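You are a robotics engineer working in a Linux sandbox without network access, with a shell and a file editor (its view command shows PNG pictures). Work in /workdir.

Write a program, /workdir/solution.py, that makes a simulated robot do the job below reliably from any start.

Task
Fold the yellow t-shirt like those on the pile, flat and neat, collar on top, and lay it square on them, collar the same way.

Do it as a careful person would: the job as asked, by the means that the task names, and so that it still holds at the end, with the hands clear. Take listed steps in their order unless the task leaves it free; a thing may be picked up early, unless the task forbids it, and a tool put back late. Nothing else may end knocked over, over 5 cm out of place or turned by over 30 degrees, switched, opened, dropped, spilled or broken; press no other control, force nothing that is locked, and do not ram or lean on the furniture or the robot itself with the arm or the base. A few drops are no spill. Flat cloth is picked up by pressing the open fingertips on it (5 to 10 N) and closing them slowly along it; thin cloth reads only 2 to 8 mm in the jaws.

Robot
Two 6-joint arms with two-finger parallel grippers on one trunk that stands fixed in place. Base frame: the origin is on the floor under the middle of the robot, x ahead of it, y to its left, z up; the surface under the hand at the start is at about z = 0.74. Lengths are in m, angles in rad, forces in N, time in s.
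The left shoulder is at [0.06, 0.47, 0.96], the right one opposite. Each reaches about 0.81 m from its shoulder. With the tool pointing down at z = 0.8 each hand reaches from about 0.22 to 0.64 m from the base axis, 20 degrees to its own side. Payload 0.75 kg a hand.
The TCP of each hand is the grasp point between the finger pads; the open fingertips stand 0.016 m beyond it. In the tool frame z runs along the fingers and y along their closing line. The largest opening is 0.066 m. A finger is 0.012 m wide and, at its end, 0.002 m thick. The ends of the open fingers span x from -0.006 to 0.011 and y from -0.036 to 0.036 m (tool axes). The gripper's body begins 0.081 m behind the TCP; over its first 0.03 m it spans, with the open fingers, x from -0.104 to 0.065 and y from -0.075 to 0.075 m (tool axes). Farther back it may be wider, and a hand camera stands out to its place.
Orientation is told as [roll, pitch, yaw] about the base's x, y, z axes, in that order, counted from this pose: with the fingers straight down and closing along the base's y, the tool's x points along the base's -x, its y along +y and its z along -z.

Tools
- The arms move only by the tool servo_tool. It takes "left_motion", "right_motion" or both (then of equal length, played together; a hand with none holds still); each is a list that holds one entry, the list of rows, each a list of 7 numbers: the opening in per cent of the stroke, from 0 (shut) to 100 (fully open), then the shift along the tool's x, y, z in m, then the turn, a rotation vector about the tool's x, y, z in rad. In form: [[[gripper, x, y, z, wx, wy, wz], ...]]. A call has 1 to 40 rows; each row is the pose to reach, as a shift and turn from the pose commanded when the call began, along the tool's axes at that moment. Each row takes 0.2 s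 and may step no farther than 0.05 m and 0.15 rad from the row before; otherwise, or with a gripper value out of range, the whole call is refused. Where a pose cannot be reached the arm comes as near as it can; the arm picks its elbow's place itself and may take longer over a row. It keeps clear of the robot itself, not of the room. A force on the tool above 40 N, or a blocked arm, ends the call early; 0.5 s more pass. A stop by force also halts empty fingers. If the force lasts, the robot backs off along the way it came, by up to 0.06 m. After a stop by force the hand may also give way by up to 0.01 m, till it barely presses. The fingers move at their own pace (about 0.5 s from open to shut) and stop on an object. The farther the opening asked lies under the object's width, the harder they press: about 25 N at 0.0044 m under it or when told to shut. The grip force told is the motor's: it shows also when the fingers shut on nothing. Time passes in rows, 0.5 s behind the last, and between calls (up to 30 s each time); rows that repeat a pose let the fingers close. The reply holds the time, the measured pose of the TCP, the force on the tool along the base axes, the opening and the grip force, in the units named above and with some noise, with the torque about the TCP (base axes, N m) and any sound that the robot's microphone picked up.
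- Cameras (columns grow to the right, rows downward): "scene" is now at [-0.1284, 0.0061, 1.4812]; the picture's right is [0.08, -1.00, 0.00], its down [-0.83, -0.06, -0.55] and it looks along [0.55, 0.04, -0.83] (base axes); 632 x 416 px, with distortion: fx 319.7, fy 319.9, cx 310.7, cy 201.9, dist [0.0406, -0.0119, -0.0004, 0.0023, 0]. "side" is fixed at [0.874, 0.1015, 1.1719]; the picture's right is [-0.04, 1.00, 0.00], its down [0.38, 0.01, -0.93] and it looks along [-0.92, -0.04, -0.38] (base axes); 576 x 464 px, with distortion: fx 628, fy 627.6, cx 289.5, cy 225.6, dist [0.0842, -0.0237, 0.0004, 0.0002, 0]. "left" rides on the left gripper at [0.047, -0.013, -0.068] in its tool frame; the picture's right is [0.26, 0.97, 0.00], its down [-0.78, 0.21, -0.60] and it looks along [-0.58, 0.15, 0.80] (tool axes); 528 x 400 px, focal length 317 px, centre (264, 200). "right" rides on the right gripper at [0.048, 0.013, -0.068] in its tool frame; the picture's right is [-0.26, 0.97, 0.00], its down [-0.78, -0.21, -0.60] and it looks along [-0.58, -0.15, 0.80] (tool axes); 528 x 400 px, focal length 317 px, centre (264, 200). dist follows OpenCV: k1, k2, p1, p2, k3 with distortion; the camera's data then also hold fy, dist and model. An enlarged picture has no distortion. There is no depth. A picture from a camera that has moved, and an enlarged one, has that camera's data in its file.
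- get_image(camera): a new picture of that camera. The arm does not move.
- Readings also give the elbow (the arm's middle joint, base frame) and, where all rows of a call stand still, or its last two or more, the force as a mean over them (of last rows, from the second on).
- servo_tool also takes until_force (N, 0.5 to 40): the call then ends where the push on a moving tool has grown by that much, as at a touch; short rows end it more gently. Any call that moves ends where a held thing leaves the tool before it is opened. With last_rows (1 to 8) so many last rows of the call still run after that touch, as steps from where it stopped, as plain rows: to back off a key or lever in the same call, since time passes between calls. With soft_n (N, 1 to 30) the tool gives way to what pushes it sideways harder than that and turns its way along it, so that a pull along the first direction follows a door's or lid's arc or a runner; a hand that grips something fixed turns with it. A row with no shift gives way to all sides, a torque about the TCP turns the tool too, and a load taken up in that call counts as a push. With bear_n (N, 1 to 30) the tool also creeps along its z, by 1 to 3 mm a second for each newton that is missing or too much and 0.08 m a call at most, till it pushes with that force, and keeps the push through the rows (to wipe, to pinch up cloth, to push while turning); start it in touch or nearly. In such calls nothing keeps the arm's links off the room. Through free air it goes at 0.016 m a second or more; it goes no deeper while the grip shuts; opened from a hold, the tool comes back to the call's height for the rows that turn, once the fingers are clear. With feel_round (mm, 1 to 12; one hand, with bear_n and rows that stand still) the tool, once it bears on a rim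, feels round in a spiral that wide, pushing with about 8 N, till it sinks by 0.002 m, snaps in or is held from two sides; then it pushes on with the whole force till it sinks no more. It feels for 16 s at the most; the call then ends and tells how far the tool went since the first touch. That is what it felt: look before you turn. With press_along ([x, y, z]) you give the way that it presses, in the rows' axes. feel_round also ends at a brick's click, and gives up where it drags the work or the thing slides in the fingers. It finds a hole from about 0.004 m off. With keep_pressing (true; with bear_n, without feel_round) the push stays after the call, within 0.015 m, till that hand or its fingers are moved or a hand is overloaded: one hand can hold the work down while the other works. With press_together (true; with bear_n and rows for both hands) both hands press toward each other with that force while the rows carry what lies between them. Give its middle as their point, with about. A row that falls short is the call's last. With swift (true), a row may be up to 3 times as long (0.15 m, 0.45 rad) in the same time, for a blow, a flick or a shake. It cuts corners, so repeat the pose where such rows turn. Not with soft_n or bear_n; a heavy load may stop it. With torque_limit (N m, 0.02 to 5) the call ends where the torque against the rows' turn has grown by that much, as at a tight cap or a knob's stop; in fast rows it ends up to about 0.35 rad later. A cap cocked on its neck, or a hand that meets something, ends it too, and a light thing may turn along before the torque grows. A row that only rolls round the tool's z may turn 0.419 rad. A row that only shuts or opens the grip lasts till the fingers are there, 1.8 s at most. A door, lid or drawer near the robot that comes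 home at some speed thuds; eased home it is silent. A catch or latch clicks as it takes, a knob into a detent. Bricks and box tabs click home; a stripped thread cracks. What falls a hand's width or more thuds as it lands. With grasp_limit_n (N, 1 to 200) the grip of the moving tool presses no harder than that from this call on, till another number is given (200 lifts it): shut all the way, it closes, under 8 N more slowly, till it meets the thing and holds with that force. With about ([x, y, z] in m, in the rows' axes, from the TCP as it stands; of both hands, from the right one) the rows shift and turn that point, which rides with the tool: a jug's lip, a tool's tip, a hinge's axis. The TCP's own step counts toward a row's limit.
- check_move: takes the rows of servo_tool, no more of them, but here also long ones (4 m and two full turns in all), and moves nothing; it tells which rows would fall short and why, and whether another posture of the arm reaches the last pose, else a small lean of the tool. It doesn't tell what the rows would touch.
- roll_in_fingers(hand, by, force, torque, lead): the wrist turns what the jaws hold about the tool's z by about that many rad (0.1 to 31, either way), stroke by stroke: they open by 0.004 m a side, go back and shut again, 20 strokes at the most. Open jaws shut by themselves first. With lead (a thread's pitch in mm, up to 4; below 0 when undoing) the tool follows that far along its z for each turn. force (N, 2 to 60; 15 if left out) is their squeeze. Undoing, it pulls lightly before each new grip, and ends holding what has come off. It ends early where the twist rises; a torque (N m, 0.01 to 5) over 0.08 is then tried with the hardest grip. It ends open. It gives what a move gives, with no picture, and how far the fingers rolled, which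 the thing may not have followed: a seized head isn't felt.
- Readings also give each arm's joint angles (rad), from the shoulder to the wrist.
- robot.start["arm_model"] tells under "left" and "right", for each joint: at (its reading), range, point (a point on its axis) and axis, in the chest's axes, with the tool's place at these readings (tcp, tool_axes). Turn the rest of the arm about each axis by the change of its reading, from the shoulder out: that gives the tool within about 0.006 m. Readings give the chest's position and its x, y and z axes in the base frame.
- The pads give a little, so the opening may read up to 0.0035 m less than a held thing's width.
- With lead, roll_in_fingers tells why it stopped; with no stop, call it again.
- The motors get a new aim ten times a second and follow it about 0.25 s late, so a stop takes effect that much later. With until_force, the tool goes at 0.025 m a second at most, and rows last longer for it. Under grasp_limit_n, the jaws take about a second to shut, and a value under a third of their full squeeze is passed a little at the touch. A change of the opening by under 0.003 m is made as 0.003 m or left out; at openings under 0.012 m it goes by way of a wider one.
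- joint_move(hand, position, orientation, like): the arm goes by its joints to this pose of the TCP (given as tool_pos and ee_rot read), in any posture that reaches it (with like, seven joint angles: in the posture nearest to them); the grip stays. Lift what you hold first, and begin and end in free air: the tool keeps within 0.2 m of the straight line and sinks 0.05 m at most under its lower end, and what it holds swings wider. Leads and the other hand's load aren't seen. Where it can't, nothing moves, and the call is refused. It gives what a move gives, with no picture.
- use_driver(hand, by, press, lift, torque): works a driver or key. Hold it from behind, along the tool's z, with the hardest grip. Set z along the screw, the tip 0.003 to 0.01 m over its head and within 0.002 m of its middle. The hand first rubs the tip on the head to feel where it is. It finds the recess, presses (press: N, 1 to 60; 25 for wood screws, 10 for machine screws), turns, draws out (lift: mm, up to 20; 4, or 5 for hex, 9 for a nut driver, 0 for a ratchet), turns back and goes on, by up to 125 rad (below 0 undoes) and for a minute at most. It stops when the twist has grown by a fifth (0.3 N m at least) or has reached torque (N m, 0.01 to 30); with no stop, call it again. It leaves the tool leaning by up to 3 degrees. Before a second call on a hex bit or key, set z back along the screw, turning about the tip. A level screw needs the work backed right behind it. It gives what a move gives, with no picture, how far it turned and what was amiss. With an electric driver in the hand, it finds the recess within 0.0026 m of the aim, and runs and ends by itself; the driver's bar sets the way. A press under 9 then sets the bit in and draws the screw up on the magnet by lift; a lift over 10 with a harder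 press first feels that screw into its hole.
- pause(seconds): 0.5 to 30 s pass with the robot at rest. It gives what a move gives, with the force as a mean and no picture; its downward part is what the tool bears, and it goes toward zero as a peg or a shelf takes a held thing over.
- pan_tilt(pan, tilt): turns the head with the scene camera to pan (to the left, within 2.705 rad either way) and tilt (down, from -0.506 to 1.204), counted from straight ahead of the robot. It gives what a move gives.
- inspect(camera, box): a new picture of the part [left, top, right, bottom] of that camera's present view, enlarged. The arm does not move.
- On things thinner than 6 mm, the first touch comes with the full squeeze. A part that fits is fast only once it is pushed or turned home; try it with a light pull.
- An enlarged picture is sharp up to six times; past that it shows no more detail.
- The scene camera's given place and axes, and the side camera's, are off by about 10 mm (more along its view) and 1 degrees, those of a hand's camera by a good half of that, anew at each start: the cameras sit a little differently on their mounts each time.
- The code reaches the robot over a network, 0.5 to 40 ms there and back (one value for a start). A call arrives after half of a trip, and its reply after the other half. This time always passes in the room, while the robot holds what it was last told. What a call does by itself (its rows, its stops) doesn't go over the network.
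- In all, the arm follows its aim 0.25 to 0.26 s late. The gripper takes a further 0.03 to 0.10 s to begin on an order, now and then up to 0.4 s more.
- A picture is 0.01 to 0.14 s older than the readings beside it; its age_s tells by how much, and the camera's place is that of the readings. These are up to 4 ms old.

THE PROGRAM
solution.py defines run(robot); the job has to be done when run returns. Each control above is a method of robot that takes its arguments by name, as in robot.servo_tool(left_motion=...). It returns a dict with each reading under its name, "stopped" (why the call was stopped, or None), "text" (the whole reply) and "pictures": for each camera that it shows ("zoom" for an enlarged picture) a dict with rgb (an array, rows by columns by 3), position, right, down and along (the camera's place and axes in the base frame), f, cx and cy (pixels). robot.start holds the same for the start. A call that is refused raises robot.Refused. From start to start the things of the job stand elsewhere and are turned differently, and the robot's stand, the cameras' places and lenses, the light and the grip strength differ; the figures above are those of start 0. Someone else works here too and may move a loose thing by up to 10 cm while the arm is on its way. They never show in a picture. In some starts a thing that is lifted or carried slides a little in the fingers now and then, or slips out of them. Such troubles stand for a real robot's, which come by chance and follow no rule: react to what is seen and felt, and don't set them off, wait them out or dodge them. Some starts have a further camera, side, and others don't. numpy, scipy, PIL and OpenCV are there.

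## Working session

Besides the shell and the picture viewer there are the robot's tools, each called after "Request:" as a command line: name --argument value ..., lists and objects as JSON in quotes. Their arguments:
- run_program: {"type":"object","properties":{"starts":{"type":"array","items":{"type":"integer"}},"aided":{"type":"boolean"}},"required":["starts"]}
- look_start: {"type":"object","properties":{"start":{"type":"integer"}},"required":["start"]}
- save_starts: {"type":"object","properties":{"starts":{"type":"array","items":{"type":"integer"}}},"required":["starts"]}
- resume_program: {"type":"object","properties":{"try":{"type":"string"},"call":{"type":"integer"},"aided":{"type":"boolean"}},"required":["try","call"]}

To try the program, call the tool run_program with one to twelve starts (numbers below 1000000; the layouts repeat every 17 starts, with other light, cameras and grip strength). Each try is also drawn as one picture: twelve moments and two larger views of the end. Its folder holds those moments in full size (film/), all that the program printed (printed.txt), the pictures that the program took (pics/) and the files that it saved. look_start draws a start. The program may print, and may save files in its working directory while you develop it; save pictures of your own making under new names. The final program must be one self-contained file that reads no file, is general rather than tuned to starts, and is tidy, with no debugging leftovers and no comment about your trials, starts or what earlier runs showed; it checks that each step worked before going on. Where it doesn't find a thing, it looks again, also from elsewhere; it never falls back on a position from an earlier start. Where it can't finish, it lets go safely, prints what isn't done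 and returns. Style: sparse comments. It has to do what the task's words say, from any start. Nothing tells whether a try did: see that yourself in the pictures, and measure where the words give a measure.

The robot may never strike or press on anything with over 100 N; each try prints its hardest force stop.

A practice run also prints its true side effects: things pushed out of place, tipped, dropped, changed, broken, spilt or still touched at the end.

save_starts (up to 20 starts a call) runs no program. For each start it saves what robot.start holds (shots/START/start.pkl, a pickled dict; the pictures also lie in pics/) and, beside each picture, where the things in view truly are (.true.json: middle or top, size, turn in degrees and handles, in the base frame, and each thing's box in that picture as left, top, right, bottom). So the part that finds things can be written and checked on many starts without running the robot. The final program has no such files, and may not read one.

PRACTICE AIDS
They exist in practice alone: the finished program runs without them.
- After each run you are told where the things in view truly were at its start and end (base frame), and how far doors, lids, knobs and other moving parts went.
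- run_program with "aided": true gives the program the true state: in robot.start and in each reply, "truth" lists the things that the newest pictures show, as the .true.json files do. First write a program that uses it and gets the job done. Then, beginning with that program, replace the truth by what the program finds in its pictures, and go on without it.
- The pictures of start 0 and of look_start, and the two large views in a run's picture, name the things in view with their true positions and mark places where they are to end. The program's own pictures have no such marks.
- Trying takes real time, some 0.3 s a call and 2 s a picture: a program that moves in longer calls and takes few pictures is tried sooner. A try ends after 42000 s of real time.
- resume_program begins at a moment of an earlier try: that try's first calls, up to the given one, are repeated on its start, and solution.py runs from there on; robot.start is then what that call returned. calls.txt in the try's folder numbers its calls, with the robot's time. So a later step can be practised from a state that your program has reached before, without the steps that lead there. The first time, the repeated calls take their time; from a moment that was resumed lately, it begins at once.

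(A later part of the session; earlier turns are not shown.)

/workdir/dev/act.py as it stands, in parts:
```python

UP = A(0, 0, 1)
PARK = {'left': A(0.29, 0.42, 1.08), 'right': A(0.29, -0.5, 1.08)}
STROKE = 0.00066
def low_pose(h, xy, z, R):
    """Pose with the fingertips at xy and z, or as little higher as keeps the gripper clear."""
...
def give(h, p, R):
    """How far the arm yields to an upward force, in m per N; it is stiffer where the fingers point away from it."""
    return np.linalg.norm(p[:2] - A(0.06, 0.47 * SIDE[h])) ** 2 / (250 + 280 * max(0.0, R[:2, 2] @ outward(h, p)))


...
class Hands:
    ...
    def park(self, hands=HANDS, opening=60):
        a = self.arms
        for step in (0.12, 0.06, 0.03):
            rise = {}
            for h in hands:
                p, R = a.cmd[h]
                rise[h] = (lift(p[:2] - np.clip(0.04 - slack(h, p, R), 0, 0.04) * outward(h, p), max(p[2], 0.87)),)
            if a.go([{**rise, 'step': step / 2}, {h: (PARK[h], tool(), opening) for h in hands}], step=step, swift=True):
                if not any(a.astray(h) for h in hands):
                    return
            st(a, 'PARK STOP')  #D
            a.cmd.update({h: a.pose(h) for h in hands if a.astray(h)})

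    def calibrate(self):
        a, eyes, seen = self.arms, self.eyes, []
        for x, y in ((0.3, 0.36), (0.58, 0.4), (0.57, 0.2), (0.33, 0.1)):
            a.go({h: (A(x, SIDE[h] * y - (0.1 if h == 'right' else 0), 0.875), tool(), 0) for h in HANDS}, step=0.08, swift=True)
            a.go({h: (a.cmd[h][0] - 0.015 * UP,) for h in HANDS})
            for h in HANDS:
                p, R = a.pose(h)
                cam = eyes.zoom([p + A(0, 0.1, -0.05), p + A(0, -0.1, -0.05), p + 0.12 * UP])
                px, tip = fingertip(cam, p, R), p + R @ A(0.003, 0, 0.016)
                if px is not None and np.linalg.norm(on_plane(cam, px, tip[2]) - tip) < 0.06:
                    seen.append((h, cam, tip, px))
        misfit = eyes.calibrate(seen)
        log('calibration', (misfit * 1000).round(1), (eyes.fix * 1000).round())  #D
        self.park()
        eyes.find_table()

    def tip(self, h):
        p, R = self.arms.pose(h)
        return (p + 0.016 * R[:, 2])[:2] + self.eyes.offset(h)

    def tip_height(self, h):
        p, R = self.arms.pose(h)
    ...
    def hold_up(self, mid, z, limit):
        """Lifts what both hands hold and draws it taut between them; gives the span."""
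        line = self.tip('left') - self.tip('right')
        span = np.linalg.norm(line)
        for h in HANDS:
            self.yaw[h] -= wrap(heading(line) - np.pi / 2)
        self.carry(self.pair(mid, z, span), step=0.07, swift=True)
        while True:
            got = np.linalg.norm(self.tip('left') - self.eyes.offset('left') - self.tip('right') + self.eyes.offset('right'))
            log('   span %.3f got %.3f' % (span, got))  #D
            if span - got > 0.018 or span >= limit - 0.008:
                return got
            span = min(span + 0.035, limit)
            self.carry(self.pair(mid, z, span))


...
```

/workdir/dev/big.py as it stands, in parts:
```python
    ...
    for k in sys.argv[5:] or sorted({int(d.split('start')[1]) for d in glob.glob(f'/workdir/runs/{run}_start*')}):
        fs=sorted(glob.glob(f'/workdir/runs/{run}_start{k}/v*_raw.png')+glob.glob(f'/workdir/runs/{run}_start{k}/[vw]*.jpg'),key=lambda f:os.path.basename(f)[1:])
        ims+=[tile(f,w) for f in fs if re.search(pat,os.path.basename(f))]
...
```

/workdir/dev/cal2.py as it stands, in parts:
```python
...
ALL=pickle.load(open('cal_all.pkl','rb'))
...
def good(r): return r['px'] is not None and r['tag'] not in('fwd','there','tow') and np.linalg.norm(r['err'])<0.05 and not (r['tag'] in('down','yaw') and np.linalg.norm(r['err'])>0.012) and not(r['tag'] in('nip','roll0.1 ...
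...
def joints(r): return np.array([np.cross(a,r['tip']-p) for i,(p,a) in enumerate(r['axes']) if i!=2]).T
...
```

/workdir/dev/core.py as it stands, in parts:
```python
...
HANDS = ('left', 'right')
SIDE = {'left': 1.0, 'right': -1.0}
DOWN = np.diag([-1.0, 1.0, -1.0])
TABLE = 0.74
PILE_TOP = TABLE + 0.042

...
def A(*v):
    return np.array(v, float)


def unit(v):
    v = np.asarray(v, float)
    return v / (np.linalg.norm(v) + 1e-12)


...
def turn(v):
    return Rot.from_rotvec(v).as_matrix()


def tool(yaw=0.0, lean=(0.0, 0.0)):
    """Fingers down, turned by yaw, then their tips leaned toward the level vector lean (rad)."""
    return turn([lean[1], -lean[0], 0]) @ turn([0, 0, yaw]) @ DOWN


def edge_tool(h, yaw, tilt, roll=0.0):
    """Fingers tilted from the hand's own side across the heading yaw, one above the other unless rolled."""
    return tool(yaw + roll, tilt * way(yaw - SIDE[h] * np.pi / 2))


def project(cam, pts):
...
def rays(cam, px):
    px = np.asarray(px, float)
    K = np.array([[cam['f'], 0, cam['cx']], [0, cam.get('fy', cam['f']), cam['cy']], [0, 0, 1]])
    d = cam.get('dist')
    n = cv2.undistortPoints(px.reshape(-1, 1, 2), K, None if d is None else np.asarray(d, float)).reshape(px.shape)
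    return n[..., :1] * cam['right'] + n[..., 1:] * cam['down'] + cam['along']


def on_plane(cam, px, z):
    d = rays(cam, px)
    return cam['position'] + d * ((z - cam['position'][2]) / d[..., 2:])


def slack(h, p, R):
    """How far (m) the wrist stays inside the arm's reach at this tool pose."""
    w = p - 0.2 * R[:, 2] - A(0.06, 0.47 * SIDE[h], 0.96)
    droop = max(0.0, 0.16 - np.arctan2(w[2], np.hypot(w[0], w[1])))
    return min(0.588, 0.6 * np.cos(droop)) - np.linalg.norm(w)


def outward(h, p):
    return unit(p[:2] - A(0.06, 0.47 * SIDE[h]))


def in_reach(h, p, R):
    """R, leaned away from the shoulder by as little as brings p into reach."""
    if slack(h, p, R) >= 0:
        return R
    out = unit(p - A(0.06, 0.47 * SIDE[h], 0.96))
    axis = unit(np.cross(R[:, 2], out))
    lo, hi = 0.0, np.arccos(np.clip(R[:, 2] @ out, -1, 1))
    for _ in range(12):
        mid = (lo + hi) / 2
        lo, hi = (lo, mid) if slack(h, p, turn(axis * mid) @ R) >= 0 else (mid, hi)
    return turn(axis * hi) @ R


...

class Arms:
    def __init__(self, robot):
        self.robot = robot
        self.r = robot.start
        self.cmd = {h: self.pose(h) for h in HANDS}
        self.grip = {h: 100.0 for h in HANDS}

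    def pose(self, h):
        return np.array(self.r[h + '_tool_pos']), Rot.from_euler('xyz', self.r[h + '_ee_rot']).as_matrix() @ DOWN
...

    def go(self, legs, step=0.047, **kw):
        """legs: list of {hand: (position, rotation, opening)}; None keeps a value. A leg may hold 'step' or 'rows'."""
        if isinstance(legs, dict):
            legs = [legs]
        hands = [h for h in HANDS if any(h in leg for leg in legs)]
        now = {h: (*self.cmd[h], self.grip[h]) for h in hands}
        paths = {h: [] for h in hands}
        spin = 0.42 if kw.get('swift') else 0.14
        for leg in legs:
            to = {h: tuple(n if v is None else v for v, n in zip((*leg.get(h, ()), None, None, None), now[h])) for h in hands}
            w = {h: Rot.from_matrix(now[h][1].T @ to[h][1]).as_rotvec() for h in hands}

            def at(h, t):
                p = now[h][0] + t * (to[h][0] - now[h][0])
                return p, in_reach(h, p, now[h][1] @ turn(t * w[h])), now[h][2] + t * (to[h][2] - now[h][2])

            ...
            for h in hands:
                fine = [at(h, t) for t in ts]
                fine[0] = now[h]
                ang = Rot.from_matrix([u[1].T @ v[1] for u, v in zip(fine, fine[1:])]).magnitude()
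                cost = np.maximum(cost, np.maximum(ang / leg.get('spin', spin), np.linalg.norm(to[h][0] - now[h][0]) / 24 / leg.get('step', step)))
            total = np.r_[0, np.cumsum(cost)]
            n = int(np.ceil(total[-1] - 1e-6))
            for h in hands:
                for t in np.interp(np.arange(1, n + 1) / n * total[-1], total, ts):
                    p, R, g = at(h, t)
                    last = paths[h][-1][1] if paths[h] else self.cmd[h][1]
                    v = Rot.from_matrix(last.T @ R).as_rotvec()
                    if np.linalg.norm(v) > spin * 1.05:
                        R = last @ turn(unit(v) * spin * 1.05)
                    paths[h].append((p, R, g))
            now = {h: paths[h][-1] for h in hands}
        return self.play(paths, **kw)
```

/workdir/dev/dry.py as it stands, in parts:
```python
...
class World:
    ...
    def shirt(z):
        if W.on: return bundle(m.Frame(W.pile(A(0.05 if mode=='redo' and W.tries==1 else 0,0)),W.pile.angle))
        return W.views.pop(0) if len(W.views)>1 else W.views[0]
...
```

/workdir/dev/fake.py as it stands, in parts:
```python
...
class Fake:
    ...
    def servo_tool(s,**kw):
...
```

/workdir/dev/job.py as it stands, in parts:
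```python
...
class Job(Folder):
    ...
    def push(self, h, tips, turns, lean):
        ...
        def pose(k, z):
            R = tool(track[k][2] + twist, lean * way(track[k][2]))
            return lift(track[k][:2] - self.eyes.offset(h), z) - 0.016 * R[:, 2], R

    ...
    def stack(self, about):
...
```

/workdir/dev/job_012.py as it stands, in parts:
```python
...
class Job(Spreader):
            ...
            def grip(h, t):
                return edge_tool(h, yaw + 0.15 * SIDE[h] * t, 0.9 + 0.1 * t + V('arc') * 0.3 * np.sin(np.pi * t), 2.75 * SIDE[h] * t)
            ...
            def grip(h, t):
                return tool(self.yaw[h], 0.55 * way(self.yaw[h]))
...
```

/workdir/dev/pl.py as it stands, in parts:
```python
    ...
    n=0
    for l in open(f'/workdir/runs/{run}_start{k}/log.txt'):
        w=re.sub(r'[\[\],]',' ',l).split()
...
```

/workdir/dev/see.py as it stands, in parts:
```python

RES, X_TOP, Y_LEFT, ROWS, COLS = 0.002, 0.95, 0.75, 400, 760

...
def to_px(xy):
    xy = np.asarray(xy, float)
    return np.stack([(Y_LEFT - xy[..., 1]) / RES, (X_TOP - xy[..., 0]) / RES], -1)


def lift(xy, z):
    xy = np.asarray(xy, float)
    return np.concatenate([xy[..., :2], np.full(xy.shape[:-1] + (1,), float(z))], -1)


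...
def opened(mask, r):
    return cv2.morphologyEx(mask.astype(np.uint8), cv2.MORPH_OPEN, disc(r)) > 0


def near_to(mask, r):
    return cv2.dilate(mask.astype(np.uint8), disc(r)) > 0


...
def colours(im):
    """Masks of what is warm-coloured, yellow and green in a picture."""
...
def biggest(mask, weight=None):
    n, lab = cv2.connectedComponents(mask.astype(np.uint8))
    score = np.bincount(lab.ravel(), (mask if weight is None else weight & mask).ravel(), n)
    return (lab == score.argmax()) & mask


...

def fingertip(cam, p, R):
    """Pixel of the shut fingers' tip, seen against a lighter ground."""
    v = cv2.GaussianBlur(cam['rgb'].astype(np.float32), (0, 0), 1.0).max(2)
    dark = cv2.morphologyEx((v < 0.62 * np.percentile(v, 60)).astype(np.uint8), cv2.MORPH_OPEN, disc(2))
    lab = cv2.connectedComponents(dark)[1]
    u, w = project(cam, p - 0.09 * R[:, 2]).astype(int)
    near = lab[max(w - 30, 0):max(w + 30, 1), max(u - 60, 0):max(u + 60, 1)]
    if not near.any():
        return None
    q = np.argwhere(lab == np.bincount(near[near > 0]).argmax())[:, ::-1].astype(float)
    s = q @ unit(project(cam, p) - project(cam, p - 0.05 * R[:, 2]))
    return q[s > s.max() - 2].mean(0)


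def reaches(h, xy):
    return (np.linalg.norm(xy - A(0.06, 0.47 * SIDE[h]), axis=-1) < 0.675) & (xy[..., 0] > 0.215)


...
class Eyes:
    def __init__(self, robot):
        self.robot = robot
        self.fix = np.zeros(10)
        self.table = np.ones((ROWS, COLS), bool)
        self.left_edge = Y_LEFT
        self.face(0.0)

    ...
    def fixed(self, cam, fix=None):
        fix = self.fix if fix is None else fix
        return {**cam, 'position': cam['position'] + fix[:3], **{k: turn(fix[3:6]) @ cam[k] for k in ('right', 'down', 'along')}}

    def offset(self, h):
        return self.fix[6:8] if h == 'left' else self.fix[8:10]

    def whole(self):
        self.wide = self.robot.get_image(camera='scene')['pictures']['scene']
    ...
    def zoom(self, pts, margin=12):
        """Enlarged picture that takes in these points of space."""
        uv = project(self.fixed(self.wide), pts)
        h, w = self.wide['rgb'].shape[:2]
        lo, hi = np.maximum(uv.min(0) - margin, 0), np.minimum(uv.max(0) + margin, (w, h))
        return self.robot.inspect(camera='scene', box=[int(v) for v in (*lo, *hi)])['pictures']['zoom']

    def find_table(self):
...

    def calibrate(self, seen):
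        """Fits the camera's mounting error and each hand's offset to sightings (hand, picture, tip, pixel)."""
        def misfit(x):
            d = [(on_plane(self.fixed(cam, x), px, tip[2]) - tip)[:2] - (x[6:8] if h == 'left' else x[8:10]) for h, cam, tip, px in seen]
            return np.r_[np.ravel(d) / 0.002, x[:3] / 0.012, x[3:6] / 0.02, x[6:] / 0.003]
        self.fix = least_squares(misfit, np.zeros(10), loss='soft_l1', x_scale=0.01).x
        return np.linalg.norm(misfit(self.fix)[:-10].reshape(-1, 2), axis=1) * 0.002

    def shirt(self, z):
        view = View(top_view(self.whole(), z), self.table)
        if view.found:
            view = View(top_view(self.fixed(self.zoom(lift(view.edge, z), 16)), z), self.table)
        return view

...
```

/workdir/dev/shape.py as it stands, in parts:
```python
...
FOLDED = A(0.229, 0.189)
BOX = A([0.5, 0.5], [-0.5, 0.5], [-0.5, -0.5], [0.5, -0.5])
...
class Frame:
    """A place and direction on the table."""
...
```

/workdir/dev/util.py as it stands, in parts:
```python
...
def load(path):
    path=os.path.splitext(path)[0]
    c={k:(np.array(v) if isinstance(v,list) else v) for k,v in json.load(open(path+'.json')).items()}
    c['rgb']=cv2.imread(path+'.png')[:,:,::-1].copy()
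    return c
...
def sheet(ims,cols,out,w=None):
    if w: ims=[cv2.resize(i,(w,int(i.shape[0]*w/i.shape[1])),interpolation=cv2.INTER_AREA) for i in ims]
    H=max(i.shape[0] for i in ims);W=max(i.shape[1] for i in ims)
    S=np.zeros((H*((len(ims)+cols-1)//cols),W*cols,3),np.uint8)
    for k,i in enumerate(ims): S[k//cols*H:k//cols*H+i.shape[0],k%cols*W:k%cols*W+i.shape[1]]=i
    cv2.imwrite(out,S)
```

```bash
cd /workdir/dev; ls ../runs/025_start88/pics | head -5; cat > cal3.py <<'E'
from cal2 import *
import sys
UP=A(0,0,1)
def effects(h,p,R):
    shoulder,wrist=A(0.06,0.47*SIDE[h],0.96),p-0.2*R[:,2]
    span=np.linalg.norm(wrist-shoulder); across=unit(np.cross(UP,wrist-shoulder))
    elbow=shoulder+0.306*turn(-np.arccos(min(span/0.606,1))*across)@unit(wrist-shoulder)
    fore=unit(wrist-elbow)
    axes=A(UP,across,across,fore,unit(np.cross(fore,R[:,2])))
    return np.cross(axes,p-A(shoulder,shoulder,elbow,wrist,wrist)).T,axes.T
def fit2(k,use,prior,sd,trans):
    D=ALL[k]; rows=[r for r in D['rows'] if good(r)]; n=len(prior)
    for r in rows:
        r['tip']=r['p']+r['R']@A(0.005,0,0.0145); J=effects(r['h'],r['p'],r['R'])[0]
        r['J']=np.c_[J,np.eye(3)][:,:n]; r['ray']=rays(r['cam'],r['px'])
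    def sh(x,r): return r['J']@(x[6:6+n] if r['h']=='left' else x[6+n:])
    def res(x,rows):
        out=[]
        for r in rows:
            tip=r['tip']+sh(x,r); d=turn(x[3:6])@r['ray']; c=r['cam']['position']+x[:3]
            out.append((c+d*(tip[2]-c[2])/d[2]-tip)[:2])
        return np.array(out)
    sub=[r for r in rows if use(r)]
    x=least_squares(lambda x:np.r_[res(x,sub).ravel()/0.002,x[:3]/0.012,x[3:6]/0.02,x[6:]/np.r_[prior,prior],np.ravel([sh(x,r)/sd for r in sub if r['tag']=='down'])],np.zeros(6+2*n),loss='soft_l1',x_scale=0.01).x
    return x,res(x,rows),rows,[sh(x,r) for r in rows]
if __name__=='__main__':
  for name,use in (('all',lambda r:True),('few',lambda r:r['tag'] in('down','roll0.65','roll1.00','back')),('fewer',lambda r:r['tag'] in('down','roll0.65','roll1.00'))):
    for prior,sd in (([0.03,0.02,0.03,0.07,0.04],0.004),([0.03,0.02,0.03,0.07,0.04],0.01),([0.03,0.02,0.03,0.07,0.04,.01,.01,.01],0.004)):
        E={}; X=[]
        for k in ALL:
            x,e,rows,sh=fit2(k,use,prior,sd,0); X.append((k,x,[(r['h'][0],(1000*s).round()) for r,s in zip(rows,sh) if r['tag'] in('roll1.00',)]))
            for r,v in zip(rows,e): E.setdefault(r['tag'],[]).append(v)
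        print(name,len(prior),sd,' '.join('%s %.0f,%.0f/%.1f'%(t,*1000*np.median(v,0),1000*np.percentile(np.linalg.norm(v,axis=1),85)) for t,v in E.items()))
        if name=='few' and sd==0.004:
            for k,x,s in X: print('   ',k,np.degrees(x[6:11]),np.degrees(x[6+len(prior):11+len(prior)]),*[f'{a}{b}' for a,b in s])
E
python3 cal3.py
```

```text
000_left.json
000_left.png
000_right.json
000_right.png
000_scene.json
all 5 0.004 down -0,0/2.1 yaw 1,-1/3.7 nip -1,-0/2.3 roll0.12 -1,-0/2.0 roll0.40 1,0/2.0 roll0.65 2,-0/2.2 roll0.87 -1,0/2.2 roll1.00 -2,-0/2.7 mid 2,-0/3.0 corner 1,-0/2.0 out 0,-0/1.3 back -0,0/1.1
all 5 0.01 down -0,0/1.9 yaw 1,-1/3.6 nip -1,-1/2.0 roll0.12 -1,0/1.8 roll0.40 1,0/2.0 roll0.65 2,-0/2.1 roll0.87 -1,0/2.3 roll1.00 -2,-0/2.7 mid 2,0/2.8 corner 1,0/1.6 out 0,0/1.4 back -0,0/1.0
all 8 0.004 down -0,-0/1.7 yaw 1,-1/3.7 nip -1,-1/1.4 roll0.12 -1,0/1.9 roll0.40 1,0/2.0 roll0.65 2,-0/2.1 roll0.87 -1,-0/2.3 roll1.00 -2,-0/2.8 mid 2,-0/2.9 corner 1,-0/1.8 out -0,-0/1.2 back -0,0/0.9
few 5 0.004 down -0,0/1.7 yaw 1,-1/4.1 nip -1,0/2.5 roll0.12 -1,0/3.2 roll0.40 1,0/2.8 roll0.65 2,0/2.7 roll0.87 -1,-0/2.0 roll1.00 -2,-0/2.5 mid 2,-0/3.8 corner 1,-1/3.0 out 0,-0/1.5 back 0,0/1.0
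    85 [ 0.4  0.  -0.1 -1.3  0.7] [ 0.8  0.9 -1.7 -2.2  3. ] l[1. 2. 3.] r[-12.   8.  -5.]
    86 [ 1.2  0.2 -0.4 -3.2  0.7] [-1.7 -0.1  0.3  4.7 -0.4] l[6. 6. 8.] r[ 12. -11.  11.]
    87 [-0.6  0.4 -0.7  1.5  1. ] [ 1.8  0.2 -0.4 -4.5  0.1] l[-7. -5. -4.] r[-12.  12. -11.]
    88 [-0.5  0.3 -0.4  1.2  0.6] [-2.4 -0.   0.3  6.7 -1.1] l[-4. -4. -3.] r[ 20. -16.  14.]
    90 [ 0.9  0.   0.2 -2.6 -0.1] [-2.4  0.3 -0.7  6.5  1.3] l[6. 6. 5.] r[ 14. -14.  16.]
    91 [-1.8  0.1 -0.3  4.7  0.1] [ 0.8  0.2 -0.5 -1.8  0.5] l[-12. -12. -11.] r[-6.  6. -4.]
    92 [ 0.5  0.3 -0.7 -1.3  1.4] [ 0.2  0.2 -0.2 -0.1  0.3] l[0. 2. 4.] r[-2.  2. -1.]
    93 [ 0.1  0.5 -1.1 -0.4  2. ] [ 0.6  0.1 -0.1 -1.4 -0. ] l[-3. -1.  3.] r[-4.  4. -4.]
    96 [-2.   0.4 -0.5  5.1  0.4] [-0.7  0.4 -0.8  1.9  1.3] l[-14. -13. -13.] r[ 2. -3.  5.]
    97 [ 0.4  0.1 -0.2 -1.3  0.3] [ 1.   0.3 -0.7 -2.6  1. ] l[2. 2. 3.] r[-9.  8. -5.]
    98 [ 1.  -0.   0.2 -2.8 -0.2] [-1.3  0.3 -0.7  3.5  1.3] l[7. 6. 6.] r[ 6. -6.  9.]
    99 [-0.9  0.2 -0.7  2.4  1.3] [-0.4  0.2 -0.3  1.2  0.6] l[-9. -7. -4.] r[ 1. -2.  2.]
few 5 0.01 down -0,0/1.4 yaw 1,-1/4.3 nip -0,0/1.5 roll0.12 -2,-0/3.2 roll0.40 1,0/2.2 roll0.65 1,0/2.1 roll0.87 -1,-0/2.1 roll1.00 -2,-0/2.7 mid 2,-0/3.7 corner 1,-0/3.2 out 0,-0/1.3 back -0,0/0.9
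few 8 0.004 down -0,0/1.3 yaw 1,-2/4.3 nip -1,0/1.4 roll0.12 -2,0/3.1 roll0.40 1,0/2.1 roll0.65 2,0/2.0 roll0.87 -1,0/2.1 roll1.00 -2,0/2.8 mid 2,-0/3.8 corner 1,-0/3.4 out 0,-0/1.1 back -0,0/0.7
    85 [ 0.3 -0.1 -0.1 -1.4  0.9] [ 0.8  0.7 -1.2 -2.   3.4] l[2. 2. 4.] r[-10.   9.  -5.]
    86 [ 1.  -0.  -0.3 -3.3  1.1] [-1.5 -0.2  0.1  4.8 -0.3] l[7. 5. 8.] r[ 12. -11.  12.]
    87 [-0.7  0.2 -0.5  1.5  1.1] [ 1.4  0.2 -0.5 -4.7 -0.1] l[-6. -6. -4.] r[-12.  11. -11.]
    88 [-0.5  0.3 -0.6  1.3  0.6] [-2.1  0.5  0.   6.9 -1.5] l[-5. -4. -3.] r[ 17. -18.  16.]
    90 [ 0.8  0.1 -0.  -2.8 -0.2] [-2.2  0.4 -0.4  6.7  1.6] l[7. 7. 6.] r[ 16. -12.  15.]
    91 [-1.3 -0.  -0.2  5.   0. ] [ 0.8  0.1 -0.2 -1.8  0.5] l[-12. -12. -12.] r[-5.  6. -4.]
    92 [ 0.5  0.1 -0.3 -1.4  1.8] [ 0.3  0.2 -0.6 -0.1  0.3] l[2. 0. 3.] r[-2.  1.  0.]
    93 [ 0.1 -0.  -0.8 -0.5  2.6] [ 0.5  0.1 -0.3 -1.4 -0.2] l[-1. -4.  3.] r[-4.  3. -3.]
    96 [-1.5  0.3 -0.5  5.3  0.2] [-0.6  0.2 -0.5  2.1  1.7] l[-14. -12. -14.] r[ 4. -1.  5.]
    97 [ 0.4  0.  -0.2 -1.3  0.3] [ 0.7  0.1 -0.5 -2.8  1.1] l[3. 2. 3.] r[-8.  8. -6.]
    98 [ 0.8  0.   0.  -3.  -0.3] [-1.2  0.1 -0.4  3.7  1.6] l[7. 7. 7.] r[ 8. -5.  9.]
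    99 [-0.6 -0.1 -0.2  2.5  1.7] [-0.3  0.1 -0.3  1.2  0.6] l[-7. -8. -5.] r[ 2. -2.  3.]
fewer 5 0.004 down -0,-0/1.7 yaw 1,-1/3.9 nip -1,0/2.4 roll0.12 -2,1/3.5 roll0.40 1,0/3.3 roll0.65 2,0/3.0 roll0.87 -1,-0/2.0 roll1.00 -2,-0/2.6 mid 2,-0/3.9 corner 1,-0/3.1 out 0,-0/1.6 back 0,0/1.4
fewer 5 0.01 down -0,0/1.4 yaw 1,-1/4.2 nip -0,0/1.4 roll0.12 -2,-0/3.4 roll0.40 1,0/2.4 roll0.65 1,0/2.2 roll0.87 -1,-0/2.1 roll1.00 -2,-0/2.7 mid 2,-0/3.8 corner 1,-0/3.1 out 0,-0/1.4 back -0,0/1.3
fewer 8 0.004 down -0,0/1.4 yaw 1,-2/4.2 nip -0,0/1.3 roll0.12 -2,0/3.4 roll0.40 1,0/2.4 roll0.65 2,0/2.1 roll0.87 -1,0/2.1 roll1.00 -2,0/2.8 mid 2,-0/3.8 corner 1,-0/3.5 out 0,-0/1.2 back -0,0/1.2
```

```bash
cd /workdir/dev; ls ../runs/025_start88/pics | sed -n 7,14p; python3 - <<'E'
c=open('core.py').read()
c=c.replace('''TABLE = 0.74
''','''UP = np.array([0.0, 0.0, 1.0])
TABLE = 0.74
''')
c=c.replace('''def slack(h, p, R):
    """How far (m) the wrist stays inside the arm's reach at this tool pose."""
    w = p - 0.2 * R[:, 2] - A(0.06, 0.47 * SIDE[h], 0.96)
''','''def shoulder(h):
    return A(0.06, 0.47 * SIDE[h], 0.96)


def misreading(h, p, R, zeros):
    """Shift and turn of the tool from its reading, for these errors in the zeros of the arm's first five joints."""
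    root, wrist = shoulder(h), p - 0.2 * R[:, 2]
    across = unit(np.cross(UP, wrist - root))
    raised = np.arccos(min(np.linalg.norm(wrist - root) / 0.606, 1))
    elbow = root + 0.306 * turn(-raised * across) @ unit(wrist - root)
    forearm = unit(wrist - elbow)
    axes = A(UP, across, across, forearm, unit(np.cross(forearm, R[:, 2])))
    return zeros @ np.cross(axes, p - A(root, root, elbow, wrist, wrist)), zeros @ axes


def slack(h, p, R):
    """How far (m) the wrist stays inside the arm's reach at this tool pose."""
    w = p - 0.2 * R[:, 2] - shoulder(h)
''')
c=c.replace("unit(p[:2] - A(0.06, 0.47 * SIDE[h]))","unit(p[:2] - shoulder(h)[:2])").replace("out = unit(p - A(0.06, 0.47 * SIDE[h], 0.96))","out = unit(p - shoulder(h))")
old=c[c.index("class Arms:"):c.index("    def go(self, legs")]
new='''def no_longer(v, most):
    return v * min(1.0, most / (np.linalg.norm(v) + 1e-12))


class Arms:
    """Moves the hands by their true poses, which differ from the readings by the errors of the joints' zeros."""

    def __init__(self, robot):
        self.robot = robot
        self.r = robot.start
        self.zeros = {h: np.zeros(5) for h in HANDS}
        self.sent = {h: self.reading(h) for h in HANDS}
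        self.grip = {h: 100.0 for h in HANDS}

    def reading(self, h):
        return np.array(self.r[h + '_tool_pos']), Rot.from_euler('xyz', self.r[h + '_ee_rot']).as_matrix() @ DOWN

    def true(self, h, p, R):
        shift, twist = misreading(h, p, R, self.zeros[h])
        return p + shift, turn(twist) @ R

    def as_read(self, h, p, R):
        guess = p, R
        for _ in range(3):
            shift, twist = misreading(h, *guess, self.zeros[h])
            guess = p - shift, turn(-twist) @ R
        return guess

    def pose(self, h):
        return self.true(h, *self.reading(h))

    def pos(self, h):
        return self.pose(h)[0]

    def aim(self, h):
        return self.true(h, *self.sent[h])

    def astray(self, h):
        (p, R), (q, S) = self.reading(h), self.sent[h]
        return np.linalg.norm(p - q) > 0.03 or Rot.from_matrix(R.T @ S).magnitude() > 0.08

    def orders(self, h, path, scale):
        """The path as the motors have to read it, with no step longer than a row allows."""
        p, R = self.sent[h]
        for *pose, grip in path:
            q, S = self.as_read(h, *pose)
            p, R = p + no_longer(q - p, 0.0495 * scale), R @ turn(no_longer(Rot.from_matrix(R.T @ S).as_rotvec(), 0.148 * scale))
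            yield p, R, grip

    def play(self, paths, **kw):
        """paths: hand -> equally long lists of (position, rotation, opening). Gives whether they were played to the end."""
        paths = {h: list(self.orders(h, path, 3 if kw.get('swift') else 1)) for h, path in paths.items()}
        while all(paths.values()):
            rows = {h: np.array([[g, *self.sent[h][1].T @ (p - self.sent[h][0]), *Rot.from_matrix(self.sent[h][1].T @ R).as_rotvec()]
                                 for p, R, g in path[:40]]) for h, path in paths.items()}
            n = min(np.r_[np.linalg.norm(r[:, 4:], axis=1) > 2.6, True].argmax() for r in rows.values())
            began = self.r['t']
            self.r = self.robot.servo_tool(**{h + '_motion': [r[:n].tolist()] for h, r in rows.items()}, **kw)
            for h, path in paths.items():
                self.sent[h], self.grip[h] = path[n - 1][:2], path[n - 1][2]
            paths = {h: path[n:] for h, path in paths.items()}
            if self.r['t'] - began < 0.2 * n + 0.4 and not self.r['stopped']: log('SHORT', n, self.r['t'] - began, self.r['text'][-300:])  #D
            if self.r['stopped'] or self.r['t'] - began < 0.2 * n + 0.4:
                self.sent.update({h: self.reading(h) for h in paths})
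                return False
        return True

'''
c=c.replace(old,new)
c=c.replace("def go(self, legs, step=0.047, **kw):","def go(self, legs, step=0.046, **kw):")
c=c.replace("now = {h: (*self.cmd[h], self.grip[h]) for h in hands}","now = {h: (*self.aim(h), self.grip[h]) for h in hands}")
c=c.replace("spin = 0.42 if kw.get('swift') else 0.14","spin = 0.4 if kw.get('swift') else 0.133")
old=c[c.index("                for t in np.interp(np.arange(1, n + 1)"):c.index("            now = {h: paths[h][-1]")]
c=c.replace(old,"                paths[h] += [at(h, t) for t in np.interp(np.arange(1, n + 1) / n * total[-1], total, ts)]\n")
open('core.py','w').write(c)

import re
for f in ('act.py','job.py','e1.py'):
    s=open(f).read()
    s=re.sub(r'(a|self\.arms)\.cmd\[(\w+)\]',r'\1.aim(\2)',s)
    s=s.replace("a.cmd.update({h: a.pose(h) for h in hands if a.astray(h)})","a.sent.update({h: a.reading(h) for h in hands if a.astray(h)})")
    s=s.replace(" - self.eyes.offset(h)","").replace(" + self.eyes.offset(h)","").replace(" - self.eyes.offset('left')","").replace(" + self.eyes.offset('right')","")
    s=s.replace("UP = A(0, 0, 1)\n","").replace("p[:2] - A(0.06, 0.47 * SIDE[h])","p[:2] - shoulder(h)[:2]")
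    open(f,'w').write(s)

s=open('see.py').read()
old=s[s.index("def fingertip("):s.index("def reaches(")]
new='''def darkness(rgb):
    v = cv2.GaussianBlur(rgb.astype(np.float32), (0, 0), 1.0).max(2)
    return v / np.percentile(v, 60)


def fingertip(cam, wide, p, R):
    """Pixel of the shut fingers' tip, where it is dark in this picture and was not in the wide one without the hand."""
    pixels = np.stack(np.meshgrid(*(np.arange(n) for n in cam['rgb'].shape[1::-1])), -1)
    before = cv2.remap(wide['rgb'], project(wide, wide['position'] + rays(cam, pixels)).astype(np.float32), None, cv2.INTER_LINEAR)
    unclear = near_to(darkness(before) < 0.72, 5)
    lab = cv2.connectedComponents(opened((darkness(cam['rgb']) < 0.62) & ~unclear, 2).astype(np.uint8))[1]
    u, w = project(cam, p - 0.06 * R[:, 2]).astype(int)
    near = lab[max(w - 60, 0):max(w + 60, 1), max(u - 60, 0):max(u + 60, 1)]
    if not near.any():
        return None
    finger = lab == np.bincount(near[near > 0]).argmax()
    along = pixels @ unit(project(cam, p) - project(cam, p - 0.05 * R[:, 2]))
    tip = finger & (along > along[finger].max() - 2)
    return None if (near_to(tip, 4) & unclear).any() else pixels[tip].mean(0)


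'''
s=s.replace(old,new)
s=s.replace("xy - A(0.06, 0.47 * SIDE[h])","xy - shoulder(h)[:2]")
s=s.replace("self.fix = np.zeros(10)","self.fix = np.zeros(6)")
s=s.replace('''    def offset(self, h):
        return self.fix[6:8] if h == 'left' else self.fix[8:10]

''','')
old=s[s.index("    def calibrate(self, seen)"):s.index("    def shirt(self, z)")]
new='''    def calibrate(self, seen, upright):
        """Fits the camera's mounting error to sightings (hand, pose, picture, pixel); gives the errors of each arm's zeros.

        In the upright poses (hand, pose) the readings are known to be nearly right."""
        def zeros(x):
            return {'left': x[6:11], 'right': x[11:]}

        def misfit(x):
            tips = [p + R @ FINGERTIP + misreading(h, p, R, zeros(x)[h])[0] for h, (p, R), _, _ in seen]
            miss = [(on_plane(self.fixed(cam, x), px, tip[2]) - tip)[:2] for (_, _, cam, px), tip in zip(seen, tips)]
            drift = [misreading(h, *pose, zeros(x)[h])[0] for h, pose in upright]
            return np.r_[np.ravel(miss) / 0.002, np.ravel(drift) / 0.006, x / spread]

        spread = np.r_[[0.012] * 3, [0.02] * 3, [0.03, 0.02, 0.03, 0.07, 0.04] * 2]
        x = least_squares(misfit, np.zeros(16), loss='soft_l1', x_scale=0.01).x
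        log('calibration', len(seen), (2 * np.linalg.norm(misfit(x)[:2 * len(seen)].reshape(-1, 2), axis=1)).round(), (x[:6] * 1000).round(), np.degrees(x[6:]).round(1))  #D
        self.fix = x[:6]
        return zeros(x)

'''
s=s.replace(old,new).replace("turn(fix[3:6])","turn(fix[3:6])")
s=s.replace("RES, X_TOP,","FINGERTIP = A(0.005, 0, 0.0145)\nRES, X_TOP,")
open('see.py','w').write(s)

s=open('act.py').read()
old=s[s.index("    def calibrate(self):"):s.index("    def tip(self, h):")]
new='''    def calibrate(self):
        """Watches the fingertips in upright and tilted poses, to learn the errors of the camera and of the joints."""
        a, eyes, seen = self.arms, self.eyes, []
        stops = [{h: (A(x, SIDE[h] * y), tool()) for h in HANDS} for x, y in ((0.3, 0.4), (0.58, 0.4), (0.33, 0.14), (0.57, 0.2))]
        upright = [(h, (lift(xy, 0.8), R)) for stop in stops for h, (xy, R) in stop.items()]
        stops += [{h: (A(x, SIDE[h] * 0.09), edge_tool(h, 0.0, 1.0, SIDE[h] * roll)) for h in HANDS} for x, roll in ((0.64, 2.0), (0.47, 1.4))]
        stops += [{h: (A(0.4, SIDE[h] * 0.3), tool(0.0, A(-0.45, 0))) for h in HANDS}]
        for stop in stops:
            a.go({h: (*low_pose(h, xy, 0.875, R), 0) for h, (xy, R) in stop.items()}, step=0.08, swift=True)
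            a.go({h: (a.aim(h)[0] - 0.015 * UP,) for h in HANDS})
            for h in HANDS:
                p, R = a.reading(h)
                cam = eyes.zoom([p + A(0, 0.1, -0.06), p + A(0, -0.1, -0.06), p + 0.12 * UP])
                px, tip = fingertip(cam, eyes.wide, p, R), p + R @ FINGERTIP
                if px is not None and np.linalg.norm(on_plane(cam, px, tip[2]) - tip) < 0.085:
                    seen.append((h, (p, R), cam, px))
        a.zeros = eyes.calibrate(seen, upright)
        self.park()
        eyes.find_table()

'''
s=s.replace(old,new)
open('act.py','w').write(s)
E
grep -n "offset\|\.cmd" core.py see.py shape.py act.py push.py job.py e1.py fake.py dry.py
cat > cal4.py <<'E'
from util import *
import pickle
def log(*a): print(*a)
np.set_printoptions(linewidth=200,suppress=True)
exec(open('see.py').read())
for k in (85,86,87,88,90,91,92,93,96,97,98,99):
    D=pickle.load(open(f'/workdir/runs/025_start{k}/cal.pkl','rb'))
    wide=load(sorted(glob.glob(f'/workdir/runs/025_start{k}/pics/*scene.png'))[1])
    E=Eyes.__new__(Eyes); seen=[]; lost=[]
    for d in D['data']:
        if d['tag'] not in ('down','roll0.65','roll1.00','back'): continue
        px=fingertip(d['cam'],wide,d['p'],d['R']); tip=d['p']+d['R']@FINGERTIP
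        if px is not None and np.linalg.norm(on_plane(d['cam'], px, tip[2]) - tip) < 0.085: seen.append((d['h'],(d['p'],d['R']),d['cam'],px))
        else: lost.append(d['tag']+d['h'][0]+('!' if px is not None else ''))
    import time; t=time.time()
    E.calibrate(seen,[(h,(A(x,SIDE[h]*y,0.8),tool())) for h in HANDS for x,y in ((0.3, 0.4), (0.58, 0.4), (0.33, 0.14), (0.57, 0.2))]); print('    ',k,lost,round(time.time()-t,1))
E
python3 cal4.py
```

```text
000_side.json
000_side.png
003_scene.json
003_scene.png
006_zoom.json
006_zoom.png
007_zoom.json
007_zoom.png
calibration 16 [ 1. 58.  2.  0.  0.  1.  2.  3.  1.  3.  2.  1.  2.  1.  1.  0.] [ 10.   4. -13.  -2.   2.  10.] [ 0.4 -0.1 -0.1 -1.3  1.1  0.7  0.9 -1.8 -2.4  3.5]
     85 [] 0.4
calibration 16 [1. 1. 1. 2. 1. 1. 1. 1. 1. 0. 1. 2. 2. 2. 0. 0.] [-5. -6.  5. -1. 12.  0.] [ 1.2  0.1 -0.3 -3.3  0.8 -1.6 -0.1  0.3  4.8 -0.4]
     86 [] 0.5
calibration 16 [1. 1. 0. 1. 1. 0. 0. 1. 0. 0. 2. 0. 2. 1. 0. 0.] [ -7. -13.  16.  11.   6. -14.] [-0.6  0.4 -0.8  1.5  1.1  1.7  0.3 -0.5 -4.6 -0. ]
     87 [] 0.5
calibration 14 [0. 1. 1. 0. 1. 1. 2. 0. 2. 3. 3. 2. 0. 1.] [-7.  2. -9. -6.  0. -1.] [-0.4  0.4 -0.6  1.3  0.6 -2.4  0.1  0.3  6.9 -1.3]
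     88 ['downr', 'downr'] 0.6
calibration 15 [1. 1. 1. 1. 2. 1. 1. 1. 1. 2. 2. 3. 2. 1. 1.] [ -8.   9.  -2.   7. -21. -18.] [ 0.9  0.   0.2 -2.8 -0.2 -2.3  0.2 -0.6  6.5  1.5]
     90 ['downr'] 0.6
calibration 16 [ 3.  1.  1.  0.  2.  1. 18.  0.  2.  0.  1.  1.  3.  1.  1.  0.] [-6. 10. 18. -8.  8.  1.] [-1.8  0.1 -0.2  4.5  0.3  0.8  0.2 -0.4 -1.9  0.6]
     91 [] 0.4
calibration 16 [1. 1. 0. 1. 1. 1. 1. 1. 0. 0. 2. 2. 2. 2. 1. 1.] [  6. -12. -11.  17.  -5.  -0.] [ 0.5  0.2 -0.7 -1.3  1.7  0.2  0.1 -0.2 -0.1  0.4]
     92 [] 0.4
calibration 16 [3. 1. 1. 1. 1. 1. 1. 1. 1. 0. 2. 1. 3. 1. 0. 0.] [ 11.  -3.   5. -19.   9.  21.] [ 0.1  0.3 -1.2 -0.4  2.5  0.6  0.1 -0.  -1.3 -0. ]
     93 [] 0.4
calibration 15 [1. 2. 1. 0. 1. 2. 0. 1. 1. 1. 3. 2. 3. 0. 1.] [-15.   7.   9.  -6.   2.  -7.] [-1.9  0.4 -0.5  5.2  0.4 -0.7  0.3 -0.9  2.   1.6]
     96 ['downl'] 0.5
calibration 16 [1. 2. 0. 1. 1. 1. 1. 0. 0. 0. 2. 1. 2. 2. 1. 0.] [ 2. -5. -7.  6. 13. -5.] [ 0.4  0.1 -0.3 -1.4  0.4  1.   0.3 -0.7 -2.6  1.2]
     97 [] 0.4
calibration 15 [1. 1. 1. 1. 3. 1. 1. 1. 1. 2. 2. 2. 1. 0. 1.] [-9.  6. -1. -5.  7.  7.] [ 1.  -0.   0.2 -3.  -0.3 -1.2  0.2 -0.5  3.6  1.4]
     98 ['downr'] 0.5
calibration 15 [2. 1. 1. 1. 4. 1. 1. 1. 1. 2. 2. 3. 2. 0. 1.] [13.  8. -6.  2.  4. 12.] [-0.8  0.  -0.6  2.5  1.6 -0.3  0.1 -0.3  1.3  0.7]
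     99 ['downr'] 0.5
```

```bash
cd /workdir/dev; cat > op.py <<'E'
"""op.py RUN w starts: bundle before the tow and on the pile (pile outline drawn), and at the end."""
from big import *
log=lambda *a:None
exec(open('shape.py').read())
run,w=sys.argv[1],int(sys.argv[2]); cols=[]
for k in sys.argv[3:]:
    d=f'/workdir/runs/{run}_start{k}'; L=open(d+'/log.txt').read().split('\n')
    for i in [i for i,l in enumerate(L) if l.startswith('on pile')]:
        v=[l.split()[0] for l in L[:i] if re.match(r'v\d+_bundle',l)]; last=[l.split()[0] for l in L if re.match(r'v\d+_bundle',l)][-1]
        x,y,a=map(float,re.sub(r'[\[\]]',' ',[l for l in L[:i] if l.startswith('pile at')][-1]).split()[2:5])
        F=Frame((x,y),np.radians(a)); col=[]
        for n,f in enumerate((v[-2],v[-1],last)):
            im=cv2.imread(f'{d}/{f}_raw.png'); T=json.load(open(f'{d}/{f}.json'))
            m=biggest(opened(colours(im[:,:,::-1].astype(np.float32))[1],2)); q=np.argwhere(m); c=(q.min(0)+q.max(0))/2; r=80
            o=cv2.resize(cv2.getRectSubPix(im,(2*r,2*r),(c[1],c[0])),(w,w),interpolation=cv2.INTER_CUBIC)
            P=lambda xy:np.round((to_px(xy)-c[::-1]+r)*w/2/r).astype(np.int32)
            if n==1: cv2.polylines(o,[P(F(BOX*FOLDED))],True,(0,0,255),1)
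            if n:
                for t in T['all'] or []:
                    if 'white' in t['name']: cv2.polylines(o,[P(Frame(t['centre'][:2],np.radians(t['yaw']+90))(BOX*FOLDED))],True,(255,0,0),1)
            cv2.putText(o,f'{k} {f}',(2,14),0,.5,(255,255,255),1); col.append(o)
        cols.append(np.vstack(col))
sheet(cols,min(len(cols),6),'s.png')
E
python3 op.py 024 270 65 68 70 71 73 74 76 77 78 81
```

```text
(no output)
```

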